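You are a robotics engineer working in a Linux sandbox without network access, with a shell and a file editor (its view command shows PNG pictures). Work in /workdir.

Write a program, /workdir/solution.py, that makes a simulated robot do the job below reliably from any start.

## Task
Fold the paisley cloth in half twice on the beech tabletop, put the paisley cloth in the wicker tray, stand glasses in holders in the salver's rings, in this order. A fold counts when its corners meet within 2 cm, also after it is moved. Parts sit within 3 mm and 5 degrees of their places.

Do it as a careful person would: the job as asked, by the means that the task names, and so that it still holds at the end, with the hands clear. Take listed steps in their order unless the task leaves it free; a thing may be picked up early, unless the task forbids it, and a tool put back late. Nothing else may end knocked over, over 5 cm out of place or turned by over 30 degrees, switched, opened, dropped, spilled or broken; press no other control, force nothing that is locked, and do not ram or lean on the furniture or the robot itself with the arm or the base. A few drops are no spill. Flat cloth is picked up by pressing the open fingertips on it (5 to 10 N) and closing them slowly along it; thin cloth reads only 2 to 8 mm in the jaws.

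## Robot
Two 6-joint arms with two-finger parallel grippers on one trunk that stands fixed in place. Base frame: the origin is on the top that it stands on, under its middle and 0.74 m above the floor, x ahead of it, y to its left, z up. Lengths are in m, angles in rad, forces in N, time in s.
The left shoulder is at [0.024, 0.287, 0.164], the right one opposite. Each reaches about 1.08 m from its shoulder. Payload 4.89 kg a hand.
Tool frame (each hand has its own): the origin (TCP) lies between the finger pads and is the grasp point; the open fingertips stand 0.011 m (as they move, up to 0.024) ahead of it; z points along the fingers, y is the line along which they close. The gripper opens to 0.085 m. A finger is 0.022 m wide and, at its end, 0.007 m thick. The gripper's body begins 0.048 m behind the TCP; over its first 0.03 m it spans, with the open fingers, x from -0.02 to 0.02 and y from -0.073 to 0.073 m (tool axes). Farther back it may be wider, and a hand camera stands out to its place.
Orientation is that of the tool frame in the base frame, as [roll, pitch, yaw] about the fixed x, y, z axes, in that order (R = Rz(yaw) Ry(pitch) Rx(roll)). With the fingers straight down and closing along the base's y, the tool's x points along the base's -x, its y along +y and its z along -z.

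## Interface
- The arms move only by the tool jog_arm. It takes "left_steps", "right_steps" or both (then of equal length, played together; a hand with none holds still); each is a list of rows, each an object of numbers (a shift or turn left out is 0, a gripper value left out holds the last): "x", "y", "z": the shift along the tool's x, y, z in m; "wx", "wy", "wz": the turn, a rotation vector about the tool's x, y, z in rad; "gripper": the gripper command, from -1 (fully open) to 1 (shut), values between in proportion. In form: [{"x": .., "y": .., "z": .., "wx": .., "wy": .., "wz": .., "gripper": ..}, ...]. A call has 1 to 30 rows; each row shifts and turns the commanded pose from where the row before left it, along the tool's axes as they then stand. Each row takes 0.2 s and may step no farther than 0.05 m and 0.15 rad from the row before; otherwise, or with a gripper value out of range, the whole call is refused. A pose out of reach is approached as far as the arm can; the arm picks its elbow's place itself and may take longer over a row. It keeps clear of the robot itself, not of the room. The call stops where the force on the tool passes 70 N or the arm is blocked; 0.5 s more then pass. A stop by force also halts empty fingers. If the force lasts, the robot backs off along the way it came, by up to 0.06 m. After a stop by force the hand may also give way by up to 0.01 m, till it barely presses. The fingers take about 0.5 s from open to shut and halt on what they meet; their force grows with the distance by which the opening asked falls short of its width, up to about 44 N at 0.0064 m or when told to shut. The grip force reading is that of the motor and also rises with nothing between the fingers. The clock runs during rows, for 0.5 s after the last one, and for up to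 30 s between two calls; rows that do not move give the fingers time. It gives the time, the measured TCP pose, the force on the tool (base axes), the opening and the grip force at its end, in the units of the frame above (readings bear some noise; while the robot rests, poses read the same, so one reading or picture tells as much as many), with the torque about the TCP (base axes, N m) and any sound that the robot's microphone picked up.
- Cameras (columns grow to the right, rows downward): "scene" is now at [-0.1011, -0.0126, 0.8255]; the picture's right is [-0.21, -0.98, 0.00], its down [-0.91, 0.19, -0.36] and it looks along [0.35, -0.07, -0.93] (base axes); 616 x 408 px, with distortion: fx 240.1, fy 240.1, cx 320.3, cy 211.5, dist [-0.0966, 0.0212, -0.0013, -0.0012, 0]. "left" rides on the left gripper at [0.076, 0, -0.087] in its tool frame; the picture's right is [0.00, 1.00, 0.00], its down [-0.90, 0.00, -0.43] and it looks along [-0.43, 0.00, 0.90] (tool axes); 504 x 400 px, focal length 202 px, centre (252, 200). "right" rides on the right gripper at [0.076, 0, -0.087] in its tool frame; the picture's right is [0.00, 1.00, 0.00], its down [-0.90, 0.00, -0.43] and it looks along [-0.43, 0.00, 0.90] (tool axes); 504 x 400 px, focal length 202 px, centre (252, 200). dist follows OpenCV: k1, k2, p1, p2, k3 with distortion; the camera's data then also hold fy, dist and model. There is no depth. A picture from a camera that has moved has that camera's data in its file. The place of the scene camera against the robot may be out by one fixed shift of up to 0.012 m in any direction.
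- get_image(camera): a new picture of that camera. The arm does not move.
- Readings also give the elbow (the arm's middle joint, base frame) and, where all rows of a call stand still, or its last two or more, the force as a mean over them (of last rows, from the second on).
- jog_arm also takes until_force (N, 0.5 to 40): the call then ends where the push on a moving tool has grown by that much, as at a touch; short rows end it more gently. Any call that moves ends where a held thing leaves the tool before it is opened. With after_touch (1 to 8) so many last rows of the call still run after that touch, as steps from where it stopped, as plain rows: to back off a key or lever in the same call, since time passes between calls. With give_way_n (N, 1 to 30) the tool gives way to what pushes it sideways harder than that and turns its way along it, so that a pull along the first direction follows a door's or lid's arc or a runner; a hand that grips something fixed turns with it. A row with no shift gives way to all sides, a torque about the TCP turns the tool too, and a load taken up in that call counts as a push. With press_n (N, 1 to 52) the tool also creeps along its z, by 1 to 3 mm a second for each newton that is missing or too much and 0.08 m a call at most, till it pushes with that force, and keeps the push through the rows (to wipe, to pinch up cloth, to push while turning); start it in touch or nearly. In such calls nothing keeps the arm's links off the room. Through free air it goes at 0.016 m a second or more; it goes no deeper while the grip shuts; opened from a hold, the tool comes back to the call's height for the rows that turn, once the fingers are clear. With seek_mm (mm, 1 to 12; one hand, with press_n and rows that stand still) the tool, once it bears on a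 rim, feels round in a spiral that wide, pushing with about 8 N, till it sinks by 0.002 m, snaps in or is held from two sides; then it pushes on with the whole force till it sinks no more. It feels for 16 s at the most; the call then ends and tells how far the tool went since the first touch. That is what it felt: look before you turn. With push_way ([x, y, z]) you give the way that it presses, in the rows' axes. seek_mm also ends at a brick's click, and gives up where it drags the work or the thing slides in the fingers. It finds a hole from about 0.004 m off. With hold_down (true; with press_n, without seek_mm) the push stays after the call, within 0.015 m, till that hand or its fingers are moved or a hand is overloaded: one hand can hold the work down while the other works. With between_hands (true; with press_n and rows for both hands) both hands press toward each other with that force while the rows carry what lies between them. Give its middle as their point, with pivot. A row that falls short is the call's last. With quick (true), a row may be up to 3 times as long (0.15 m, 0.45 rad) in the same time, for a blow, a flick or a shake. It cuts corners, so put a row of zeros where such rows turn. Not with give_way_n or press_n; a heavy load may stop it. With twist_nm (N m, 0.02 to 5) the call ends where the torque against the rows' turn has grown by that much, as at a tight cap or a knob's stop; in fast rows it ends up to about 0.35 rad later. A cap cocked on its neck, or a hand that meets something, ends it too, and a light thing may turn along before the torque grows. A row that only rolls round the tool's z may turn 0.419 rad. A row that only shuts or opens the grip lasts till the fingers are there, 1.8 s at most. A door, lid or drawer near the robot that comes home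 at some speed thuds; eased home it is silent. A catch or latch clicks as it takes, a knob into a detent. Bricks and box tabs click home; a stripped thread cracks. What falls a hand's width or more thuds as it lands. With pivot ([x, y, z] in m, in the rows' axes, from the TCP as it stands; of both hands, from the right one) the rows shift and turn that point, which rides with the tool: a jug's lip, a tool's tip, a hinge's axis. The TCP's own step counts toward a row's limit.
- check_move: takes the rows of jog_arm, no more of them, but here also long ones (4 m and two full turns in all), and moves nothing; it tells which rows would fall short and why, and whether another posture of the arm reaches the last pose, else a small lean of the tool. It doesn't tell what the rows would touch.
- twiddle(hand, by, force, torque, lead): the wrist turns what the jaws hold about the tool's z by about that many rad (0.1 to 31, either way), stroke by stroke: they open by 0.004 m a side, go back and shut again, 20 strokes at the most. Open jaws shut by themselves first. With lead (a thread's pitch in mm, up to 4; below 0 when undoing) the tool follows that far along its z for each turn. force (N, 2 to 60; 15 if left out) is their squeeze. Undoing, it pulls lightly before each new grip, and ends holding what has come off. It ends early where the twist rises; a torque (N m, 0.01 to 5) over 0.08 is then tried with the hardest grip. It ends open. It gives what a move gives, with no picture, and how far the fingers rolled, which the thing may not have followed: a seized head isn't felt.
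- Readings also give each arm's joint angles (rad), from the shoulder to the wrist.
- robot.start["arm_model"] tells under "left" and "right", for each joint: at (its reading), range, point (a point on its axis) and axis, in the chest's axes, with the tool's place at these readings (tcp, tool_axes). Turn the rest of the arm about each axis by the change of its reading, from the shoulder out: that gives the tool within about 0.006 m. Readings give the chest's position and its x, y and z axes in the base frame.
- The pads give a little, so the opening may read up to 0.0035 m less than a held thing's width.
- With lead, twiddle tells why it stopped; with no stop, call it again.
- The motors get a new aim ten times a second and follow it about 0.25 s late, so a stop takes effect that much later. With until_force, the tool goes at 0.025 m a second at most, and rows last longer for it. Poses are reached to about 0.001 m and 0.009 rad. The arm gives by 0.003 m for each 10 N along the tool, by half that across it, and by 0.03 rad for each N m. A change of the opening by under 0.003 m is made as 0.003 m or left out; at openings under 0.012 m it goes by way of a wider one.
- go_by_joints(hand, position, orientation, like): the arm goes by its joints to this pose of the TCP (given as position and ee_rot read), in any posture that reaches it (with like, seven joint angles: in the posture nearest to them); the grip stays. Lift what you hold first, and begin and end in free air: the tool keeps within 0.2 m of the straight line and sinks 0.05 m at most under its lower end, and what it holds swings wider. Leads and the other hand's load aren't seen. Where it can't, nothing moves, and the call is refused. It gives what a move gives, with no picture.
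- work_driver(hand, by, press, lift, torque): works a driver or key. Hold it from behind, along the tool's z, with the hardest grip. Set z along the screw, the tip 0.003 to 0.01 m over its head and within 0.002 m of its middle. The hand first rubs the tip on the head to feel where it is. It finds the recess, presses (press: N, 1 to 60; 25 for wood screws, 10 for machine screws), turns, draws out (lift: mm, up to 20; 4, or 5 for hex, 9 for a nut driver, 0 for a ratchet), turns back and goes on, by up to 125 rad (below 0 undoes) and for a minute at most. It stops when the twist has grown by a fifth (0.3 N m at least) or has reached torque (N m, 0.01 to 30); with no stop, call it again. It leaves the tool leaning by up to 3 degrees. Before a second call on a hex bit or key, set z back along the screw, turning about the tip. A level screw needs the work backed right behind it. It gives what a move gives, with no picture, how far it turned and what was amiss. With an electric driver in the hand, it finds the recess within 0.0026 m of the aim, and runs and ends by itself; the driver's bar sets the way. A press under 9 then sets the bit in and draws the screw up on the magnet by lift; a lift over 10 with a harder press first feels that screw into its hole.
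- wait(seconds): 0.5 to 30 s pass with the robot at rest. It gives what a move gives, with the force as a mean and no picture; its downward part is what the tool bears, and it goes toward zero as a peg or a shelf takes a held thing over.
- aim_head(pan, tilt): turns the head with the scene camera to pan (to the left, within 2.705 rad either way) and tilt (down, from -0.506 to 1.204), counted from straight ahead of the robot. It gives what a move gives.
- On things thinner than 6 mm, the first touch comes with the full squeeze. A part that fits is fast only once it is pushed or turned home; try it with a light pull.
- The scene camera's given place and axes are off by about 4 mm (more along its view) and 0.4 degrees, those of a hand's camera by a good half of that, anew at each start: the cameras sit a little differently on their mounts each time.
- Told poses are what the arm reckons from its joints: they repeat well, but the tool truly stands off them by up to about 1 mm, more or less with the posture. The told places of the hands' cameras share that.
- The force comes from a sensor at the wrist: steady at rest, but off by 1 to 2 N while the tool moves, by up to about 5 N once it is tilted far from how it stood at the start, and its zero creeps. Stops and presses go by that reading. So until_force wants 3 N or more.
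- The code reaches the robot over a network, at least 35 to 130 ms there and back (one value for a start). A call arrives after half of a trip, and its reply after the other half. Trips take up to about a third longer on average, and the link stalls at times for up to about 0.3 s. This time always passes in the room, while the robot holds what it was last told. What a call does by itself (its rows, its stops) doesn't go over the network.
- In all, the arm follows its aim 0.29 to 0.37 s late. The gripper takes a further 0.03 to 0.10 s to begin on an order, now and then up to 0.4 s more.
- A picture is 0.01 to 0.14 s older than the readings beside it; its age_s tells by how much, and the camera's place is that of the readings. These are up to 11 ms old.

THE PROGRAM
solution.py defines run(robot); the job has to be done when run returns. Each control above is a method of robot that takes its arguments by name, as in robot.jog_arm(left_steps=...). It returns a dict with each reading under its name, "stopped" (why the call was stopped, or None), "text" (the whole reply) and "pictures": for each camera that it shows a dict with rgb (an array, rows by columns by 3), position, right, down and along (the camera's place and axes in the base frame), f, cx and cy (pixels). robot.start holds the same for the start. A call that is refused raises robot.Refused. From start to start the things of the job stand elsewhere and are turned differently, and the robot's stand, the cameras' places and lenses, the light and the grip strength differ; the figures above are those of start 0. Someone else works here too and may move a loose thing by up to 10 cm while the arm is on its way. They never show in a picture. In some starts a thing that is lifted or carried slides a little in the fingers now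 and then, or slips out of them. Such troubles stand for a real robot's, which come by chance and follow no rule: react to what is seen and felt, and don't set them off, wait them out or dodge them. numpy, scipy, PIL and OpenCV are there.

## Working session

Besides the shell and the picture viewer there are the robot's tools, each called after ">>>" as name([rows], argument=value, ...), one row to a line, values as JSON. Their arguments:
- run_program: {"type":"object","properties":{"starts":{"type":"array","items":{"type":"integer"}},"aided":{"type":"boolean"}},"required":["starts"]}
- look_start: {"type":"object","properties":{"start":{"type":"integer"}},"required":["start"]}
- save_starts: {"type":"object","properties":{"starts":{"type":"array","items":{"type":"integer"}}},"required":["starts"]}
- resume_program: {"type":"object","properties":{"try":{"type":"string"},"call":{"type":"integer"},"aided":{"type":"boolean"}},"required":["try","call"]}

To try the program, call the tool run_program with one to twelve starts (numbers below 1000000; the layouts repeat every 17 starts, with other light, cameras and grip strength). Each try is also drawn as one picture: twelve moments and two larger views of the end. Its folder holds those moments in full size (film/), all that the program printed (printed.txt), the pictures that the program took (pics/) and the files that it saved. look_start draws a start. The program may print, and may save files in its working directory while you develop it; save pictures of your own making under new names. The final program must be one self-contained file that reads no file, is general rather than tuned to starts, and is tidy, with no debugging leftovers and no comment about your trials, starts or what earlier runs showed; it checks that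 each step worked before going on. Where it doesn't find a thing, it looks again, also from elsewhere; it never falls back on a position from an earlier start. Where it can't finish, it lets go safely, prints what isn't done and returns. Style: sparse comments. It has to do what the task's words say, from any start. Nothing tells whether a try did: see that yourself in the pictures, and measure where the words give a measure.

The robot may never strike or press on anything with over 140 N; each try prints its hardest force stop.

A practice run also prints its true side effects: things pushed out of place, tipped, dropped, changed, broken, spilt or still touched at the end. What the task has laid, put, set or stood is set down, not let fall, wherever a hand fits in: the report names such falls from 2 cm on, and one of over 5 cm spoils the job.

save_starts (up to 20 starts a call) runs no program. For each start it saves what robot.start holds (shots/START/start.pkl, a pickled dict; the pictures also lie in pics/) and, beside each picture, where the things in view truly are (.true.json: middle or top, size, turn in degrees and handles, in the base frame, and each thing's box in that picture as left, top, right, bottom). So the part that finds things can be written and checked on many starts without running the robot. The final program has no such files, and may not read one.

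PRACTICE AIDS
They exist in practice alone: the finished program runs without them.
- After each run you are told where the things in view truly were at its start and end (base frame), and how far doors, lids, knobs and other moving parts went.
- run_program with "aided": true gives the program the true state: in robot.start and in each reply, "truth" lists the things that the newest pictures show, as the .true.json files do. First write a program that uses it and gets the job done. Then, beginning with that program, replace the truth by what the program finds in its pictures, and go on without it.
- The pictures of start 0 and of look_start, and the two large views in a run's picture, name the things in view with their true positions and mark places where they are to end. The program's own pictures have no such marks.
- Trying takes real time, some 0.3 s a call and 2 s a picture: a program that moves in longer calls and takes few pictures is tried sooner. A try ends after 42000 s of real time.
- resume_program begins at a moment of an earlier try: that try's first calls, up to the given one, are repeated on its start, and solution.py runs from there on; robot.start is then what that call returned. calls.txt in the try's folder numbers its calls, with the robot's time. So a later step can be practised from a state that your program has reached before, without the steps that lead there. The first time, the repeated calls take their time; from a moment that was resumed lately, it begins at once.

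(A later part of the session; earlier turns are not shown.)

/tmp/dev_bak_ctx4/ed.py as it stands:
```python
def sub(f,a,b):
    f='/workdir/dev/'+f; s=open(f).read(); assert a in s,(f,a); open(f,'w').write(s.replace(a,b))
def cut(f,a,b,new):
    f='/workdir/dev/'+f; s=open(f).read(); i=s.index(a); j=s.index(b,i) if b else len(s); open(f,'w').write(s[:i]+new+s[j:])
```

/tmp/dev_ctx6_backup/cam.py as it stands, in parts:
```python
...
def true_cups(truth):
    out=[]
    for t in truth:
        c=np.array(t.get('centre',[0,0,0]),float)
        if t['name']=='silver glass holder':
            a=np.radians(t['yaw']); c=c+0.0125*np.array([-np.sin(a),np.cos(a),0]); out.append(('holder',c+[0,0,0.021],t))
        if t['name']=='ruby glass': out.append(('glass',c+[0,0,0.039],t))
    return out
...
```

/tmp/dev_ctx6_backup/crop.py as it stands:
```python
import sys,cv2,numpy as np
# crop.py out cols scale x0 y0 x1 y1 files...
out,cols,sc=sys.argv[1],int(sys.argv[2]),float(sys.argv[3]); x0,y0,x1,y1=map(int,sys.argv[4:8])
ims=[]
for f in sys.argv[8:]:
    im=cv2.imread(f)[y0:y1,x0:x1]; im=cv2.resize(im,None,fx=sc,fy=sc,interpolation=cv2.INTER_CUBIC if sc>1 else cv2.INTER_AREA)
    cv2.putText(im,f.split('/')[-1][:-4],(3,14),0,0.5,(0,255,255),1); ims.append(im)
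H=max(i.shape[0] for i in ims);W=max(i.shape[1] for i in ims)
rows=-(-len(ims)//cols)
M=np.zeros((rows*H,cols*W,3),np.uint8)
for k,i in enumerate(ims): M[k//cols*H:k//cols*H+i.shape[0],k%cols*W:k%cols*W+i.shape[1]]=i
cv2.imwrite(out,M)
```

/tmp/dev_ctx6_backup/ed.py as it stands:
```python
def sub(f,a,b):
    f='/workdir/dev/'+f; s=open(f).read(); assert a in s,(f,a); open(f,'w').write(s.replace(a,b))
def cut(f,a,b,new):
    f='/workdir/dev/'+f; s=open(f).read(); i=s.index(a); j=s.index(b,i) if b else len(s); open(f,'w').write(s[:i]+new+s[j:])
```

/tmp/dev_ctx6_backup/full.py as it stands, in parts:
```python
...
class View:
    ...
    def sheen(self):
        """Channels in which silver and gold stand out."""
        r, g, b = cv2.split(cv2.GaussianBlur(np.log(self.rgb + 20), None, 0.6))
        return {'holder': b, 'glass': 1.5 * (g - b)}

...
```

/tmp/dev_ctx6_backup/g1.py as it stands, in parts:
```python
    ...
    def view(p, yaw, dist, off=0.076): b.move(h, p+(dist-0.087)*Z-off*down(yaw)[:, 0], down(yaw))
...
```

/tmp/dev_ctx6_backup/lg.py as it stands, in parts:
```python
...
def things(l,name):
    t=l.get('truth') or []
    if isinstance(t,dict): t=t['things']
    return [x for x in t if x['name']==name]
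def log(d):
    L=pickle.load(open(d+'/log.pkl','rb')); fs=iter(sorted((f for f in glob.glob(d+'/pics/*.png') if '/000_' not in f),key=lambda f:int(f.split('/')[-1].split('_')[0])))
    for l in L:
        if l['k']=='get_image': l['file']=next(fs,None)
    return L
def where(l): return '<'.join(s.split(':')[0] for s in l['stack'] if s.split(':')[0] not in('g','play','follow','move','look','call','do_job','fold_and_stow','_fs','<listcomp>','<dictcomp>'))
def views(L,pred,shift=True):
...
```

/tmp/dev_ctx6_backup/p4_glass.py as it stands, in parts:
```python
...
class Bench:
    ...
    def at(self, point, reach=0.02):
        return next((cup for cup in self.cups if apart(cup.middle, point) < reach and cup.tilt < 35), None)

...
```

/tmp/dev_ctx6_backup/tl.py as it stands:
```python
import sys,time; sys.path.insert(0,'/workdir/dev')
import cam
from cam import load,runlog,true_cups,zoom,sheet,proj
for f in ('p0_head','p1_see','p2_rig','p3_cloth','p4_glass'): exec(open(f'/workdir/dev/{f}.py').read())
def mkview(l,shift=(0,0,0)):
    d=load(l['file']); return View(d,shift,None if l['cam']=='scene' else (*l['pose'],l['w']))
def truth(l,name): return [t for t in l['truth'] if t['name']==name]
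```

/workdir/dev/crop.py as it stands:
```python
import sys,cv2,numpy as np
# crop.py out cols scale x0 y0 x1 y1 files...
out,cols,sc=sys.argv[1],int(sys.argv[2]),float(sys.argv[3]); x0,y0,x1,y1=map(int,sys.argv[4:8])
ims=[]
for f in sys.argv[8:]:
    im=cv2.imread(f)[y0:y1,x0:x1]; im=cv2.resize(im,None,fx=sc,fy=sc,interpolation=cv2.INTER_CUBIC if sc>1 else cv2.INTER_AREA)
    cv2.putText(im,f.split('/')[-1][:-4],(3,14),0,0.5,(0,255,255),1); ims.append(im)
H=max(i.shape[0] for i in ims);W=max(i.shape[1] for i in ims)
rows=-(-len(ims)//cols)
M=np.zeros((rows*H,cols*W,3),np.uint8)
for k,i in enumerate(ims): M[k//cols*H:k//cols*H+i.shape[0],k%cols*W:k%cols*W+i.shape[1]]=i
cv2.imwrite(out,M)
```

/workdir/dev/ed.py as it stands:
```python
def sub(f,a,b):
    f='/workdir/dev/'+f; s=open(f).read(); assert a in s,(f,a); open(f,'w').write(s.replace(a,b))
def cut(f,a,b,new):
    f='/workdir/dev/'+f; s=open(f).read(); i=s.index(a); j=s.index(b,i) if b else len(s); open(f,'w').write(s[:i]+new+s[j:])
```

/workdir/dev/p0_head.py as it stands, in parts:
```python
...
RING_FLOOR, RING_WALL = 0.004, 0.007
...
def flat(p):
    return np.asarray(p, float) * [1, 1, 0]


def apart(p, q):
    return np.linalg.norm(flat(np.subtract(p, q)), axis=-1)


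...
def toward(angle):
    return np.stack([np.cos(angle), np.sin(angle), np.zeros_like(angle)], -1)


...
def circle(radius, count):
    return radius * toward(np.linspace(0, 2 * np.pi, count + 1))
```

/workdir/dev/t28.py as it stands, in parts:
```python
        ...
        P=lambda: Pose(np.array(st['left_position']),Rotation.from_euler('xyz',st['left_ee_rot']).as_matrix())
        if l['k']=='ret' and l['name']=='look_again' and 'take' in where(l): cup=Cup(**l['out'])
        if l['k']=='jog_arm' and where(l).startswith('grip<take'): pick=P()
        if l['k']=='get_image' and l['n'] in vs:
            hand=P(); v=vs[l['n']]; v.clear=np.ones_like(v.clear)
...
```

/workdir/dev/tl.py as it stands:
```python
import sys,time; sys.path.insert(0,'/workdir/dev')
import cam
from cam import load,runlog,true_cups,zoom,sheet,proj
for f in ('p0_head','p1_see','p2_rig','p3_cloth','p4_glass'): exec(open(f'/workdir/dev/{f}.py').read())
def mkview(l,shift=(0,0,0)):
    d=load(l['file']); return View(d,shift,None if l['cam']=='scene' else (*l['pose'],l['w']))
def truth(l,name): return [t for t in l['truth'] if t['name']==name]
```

```bash
cd /workdir/dev; python3 - <<'E'
from ed import *
sub('t28.py',"if l['k']=='ret' and l['name']=='look_again' and 'take' in where(l)","if l['k']=='ret' and l['name']=='look_again'")
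sub('t28.py',"if l['k']=='get_image' and l['n'] in vs:","if l['k']=='get_image' and l['n'] in vs and cup:")
E
python3 t28.py
```

```text
014_start0 h true t 0  dead -0,0,-2 t0     old 1,1,-3 t1      new -0,1,-3 t1     1.04 [ 1.  0.  1. -2.]
014_start0 h true t 0  dead -1,-0,-3 t1    old -2,-1,-3 t2    new -1,-1,-3 t2    1.02 [ 0. -0. -1. -1.]
014_start0 h true t 2  dead 2,-1,-2 t0     old 1,-1,-3 t0     new 2,-1,-2 t0     1.12 [ 0. -0. -0.  0.]
014_start0 g true t 0  dead 0,0,-0 t0      old -2,0,-1 t1     new -2,0,-1 t1     1.06 [ 0. -1.  0. -1.]
014_start0 g true t 20 dead -12,3,-1 t1    old 3,1,2 t20      new 2,1,1 t21      0.70 [-1.  2. -2. 20.]
014_start0 g true t 1  dead 0,0,-1 t0      old -2,1,-2 t1     new -2,1,-2 t1     1.10 [ 1. -2.  0. -1.]
014_start0 g true t 1  dead 1,0,-0 t0      old -1,1,-1 t1     new -1,1,-1 t1     1.10 [ 0. -1.  1. -1.]
014_start12 g true t 4  dead -0,-1,1 t1     old -5,-2,1 t2     new -1,-1,1 t2     0.98 [ 0.  0. -0. -2.]
014_start12 h true t 1  dead 2,0,-2 t0      old 2,0,-2 t2      new 2,0,-2 t2      0.93 [-1. -0. -0. -1.]
014_start12 h true t 1  dead 1,-1,-3 t0     old 0,-2,-2 t0     new 1,-2,-1 t0     0.72 [-1. -0. -0.  0.]
014_start12 h true t 0  dead 1,-0,-3 t0     old 0,-1,-3 t1     new 1,-1,-3 t1     0.78 [-0. -0. -1. -1.]
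014_start12 g true t 1  dead 2,-1,2 t0      old 1,-1,1 t0      new 2,-1,1 t0      1.23 [ 1. -0. -0. -0.]
014_start12 g true t 0  dead 1,0,2 t0       old 1,-0,1 t0      new 1,-0,1 t0      1.22 [ 0. -0. -0. -0.]
014_start12 g true t 0  dead 1,0,1 t0       old 1,-0,1 t0      new 1,0,1 t1       1.21 [-0. -0. -0. -1.]
015_start2 h true t 0  dead 1,-2,-3 t0     old -4,-1,-7 t7    new -2,-1,-6 t6    0.80 [ 3. -1.  1. -6.]
015_start2 h true t 0  dead 1,-1,-3 t0     old -2,-0,-5 t3    new -2,-0,-4 t3    0.80 [ 1. -2.  1. -3.]
015_start2 h true t 0  dead -1,-0,-3 t0    old -2,-1,-4 t1    new -1,-1,-4 t2    0.93 [ 1.  0. -1. -2.]
015_start2 h true t 0  dead -1,0,-3 t0     old -0,-0,-2 t1    new -1,-0,-2 t1    1.05 [-1.  1. -1. -2.]
015_start2 g true t 2  dead -4,-1,-4 t1    old -0,-0,-0 t0    new -2,-1,-1 t0    0.98 [-3.  1. -0.  1.]
015_start2 g true t 0  dead -1,-1,-2 t0    old 0,-1,-1 t1     new -1,-1,-1 t1    1.06 [-0.  0. -0. -1.]
015_start2 g true t 0  dead -1,-1,-1 t1    old -1,-1,-0 t1    new -1,-1,-1 t1    1.10 [-0.  0. -0. -1.]
015_start4 h true t 1  dead 1,1,-3 t1      old -2,1,-4 t11    new -1,1,-3 t11    0.67 [ 1. -6.  0. 11.]
015_start4 h true t 0  dead -0,-1,-2 t0    old -1,2,-2 t1     new -1,2,-2 t1     1.05 [ 1. -1.  3. -1.]
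015_start4 h true t 0  dead 1,0,-5 t1      old -2,-1,-4 t1    new -1,-1,-3 t1    0.77 [-1. -2. -1. -1.]
015_start4 g true t 6  dead -2,2,1 t0      old 1,0,0 t2       new 1,1,1 t7       0.82 [ 0. -1. -1.  7.]
015_start4 g true t 0  dead 2,0,2 t0       old -0,0,1 t1      new 2,0,2 t0       1.08 [ 0. -0.  0.  0.]
015_start4 g true t 0  dead 2,1,1 t0       old 1,1,1 t1       new 2,1,1 t1       1.09 [-1. -0.  0. -1.]
016_start2 h true t 0  dead -1,1,-4 t1     old -3,-1,-4 t3    new -3,-1,-4 t3    0.88 [ 1. -1. -1. -3.]
016_start2 h true t 1  dead -0,-0,-3 t0    old -0,-1,-3 t1    new -0,-1,-3 t1    1.02 [-0.  1. -1. -2.]
016_start2 h true t 4  dead -2,-0,0 t0     old 1,-1,-1 t5     new 0,-1,-2 t5     1.00 [ 2.  3. -0. -5.]
016_start2 g true t 1  dead -4,-2,-5 t0    old 1,-0,1 t1      new -3,-1,-1 t1    0.94 [-4.  2.  0. -1.]
016_start2 g true t 1  dead -0,-0,-1 t0    old -0,-1,-0 t1    new -0,-1,-0 t1    1.10 [-1.  0. -1. -1.]
016_start2 g true t 1  dead 0,-1,-1 t1     old -1,-1,-1 t2    new -1,-1,-1 t2    1.10 [ 0. -0. -0. -1.]
020_start2 h true t 1  dead -1,-1,-3 t1    old -4,-1,-5 t3    new -3,-1,-5 t2    0.79 [ 1. -1.  0. -2.]
020_start2 h true t 1  dead -1,-1,-4 t1    old 0,-1,-3 t1     new -1,-1,-4 t2    1.03 [-0.  1. -1. -1.]
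020_start2 h true t 0  dead -0,-0,-3 t1    old -0,-1,-3 t2    new -1,-1,-3 t2    1.03 [-0.  0. -1. -2.]
020_start2 g true t 1  dead -0,-1,-3 t1    old 1,-1,-1 t0     new 0,-1,-1 t0     0.94 [-2.  1.  0. -0.]
020_start2 g true t 0  dead -1,-1,-2 t1    old -1,-1,-1 t1    new -1,-1,-1 t1    1.04 [-1.  0. -0. -1.]
020_start4 h true t 0  dead 2,0,-2 t0      old -4,0,-6 t2     new -0,1,-4 t1     0.76 [ 2. -1.  1. -1.]
020_start4 h true t 1  dead 3,-0,-4 t1     old -3,0,-4 t6     new -3,1,-6 t1     0.64 [ 2. -5.  2. -1.]
020_start4 h true t 0  dead 2,-0,-4 t0     old -1,1,-5 t2     new -1,1,-5 t2     0.79 [ 1. -2.  1. -2.]
020_start4 g true t 0  dead 2,0,0 t0       old 1,-0,0 t0      new 2,-0,0 t0      0.98 [ 0. -0. -1.  0.]
020_start4 g true t 1  dead 2,1,1 t0       old 1,1,0 t0       new 2,1,1 t0       1.10 [-0. -0.  0. -0.]
```

```bash
cd /workdir/dev; cat > t29.py <<'E'
from lg import *
from tl import *
# how much of each ring's gold shows, for empty and filled rings
def gold(view,ring):
    band=ring+circle(0.0262,24)[None,:-1]+0.009*Z; plate=ring+circle(0.016,24)[None,:-1]+RING_FLOOR*Z
    s=view.sheen['glass']; base=np.median(view.at(s,plate))
    on=np.max([view.at(s,ring+circle(r,24)[None,:-1]+0.009*Z) for r in (.024,.026,.028)],0)
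    return ((on-base>0.4)*view.at(view.clear,band)).mean(), view.at(view.clear,band).mean()
E_,F_=[],[]
for d in ['014_start0','014_start12','015_start2','015_start4','016_start2','020_start2','020_start4']:
    L=log('runs/'+d)
    ls=[l for l in L if l['k']=='get_image' and (where(l).startswith('look_down<two_views') or where(l).startswith('look_down<check_seat'))][:60]
    for l,v in zip(ls,views(L,lambda l:any(l is x for x in ls))):
        s=things(l,'tea salver')
        if not s: continue
        s=s[0]
        for k in (-1,0,1):
            ring=flat(s['centre'])+k*.075*toward(np.radians(s['yaw'])); g,c=gold(v,ring)
            full=any(apart(t[1],ring)<.015 for t in true_cups(things(l,'silver glass holder')+things(l,'ruby glass')))
            if c>.9: (F_ if full else E_).append((g,'check' in where(l),d,l['n'],k))
for name,a in (('empty',E_),('filled',F_)):
    for chk in (False,True):
        g=[x[0] for x in a if x[1]==chk]; print(name,chk,len(g),np.percentile(g,[0,2,10,25,50,75,90,98,100]).round(2))
print(sorted(F_)[-6:]); print(sorted(E_)[:8])
E
python3 t29.py; python3 crop.py 2>/dev/null; ls ../runs/020_start2/film | head -20
```

```text
empty False 310 [0.   0.04 0.21 0.33 0.67 0.83 0.96 1.   1.  ]
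empty True 54 [0.21 0.55 0.79 0.92 0.96 1.   1.   1.   1.  ]
filled False 466 [0.   0.   0.04 0.12 0.21 0.29 0.42 0.5  0.62]
filled True 51 [0.   0.   0.04 0.12 0.25 0.33 0.38 0.42 0.42]
[(np.float32(0.5416667), False, '016_start2', 442, 0), (np.float32(0.5416667), False, '020_start2', 891, 0), (np.float32(0.5416667), False, '020_start2', 955, 0), (np.float32(0.5833333), False, '016_start2', 522, 1), (np.float32(0.625), False, '014_start12', 244, 0), (np.float32(0.625), False, '014_start12', 333, 1)]
[(np.float32(0.0), False, '015_start2', 182, -1), (np.float32(0.0), False, '015_start2', 289, -1), (np.float32(0.0), False, '015_start2', 395, -1), (np.float32(0.0), False, '015_start2', 501, -1), (np.float32(0.0), False, '015_start2', 607, -1), (np.float32(0.0), False, '015_start2', 716, -1), (np.float32(0.041666668), False, '015_start2', 188, -1), (np.float32(0.041666668), False, '015_start2', 292, -1)]
00_0s.png
01_44s.png
02_113s.png
03_197s.png
04_319s.png
05_497s.png
06_762s.png
07_940s.png
08_1158s.png
09_1425s.png
10_1846s.png
11_2196s.png
```

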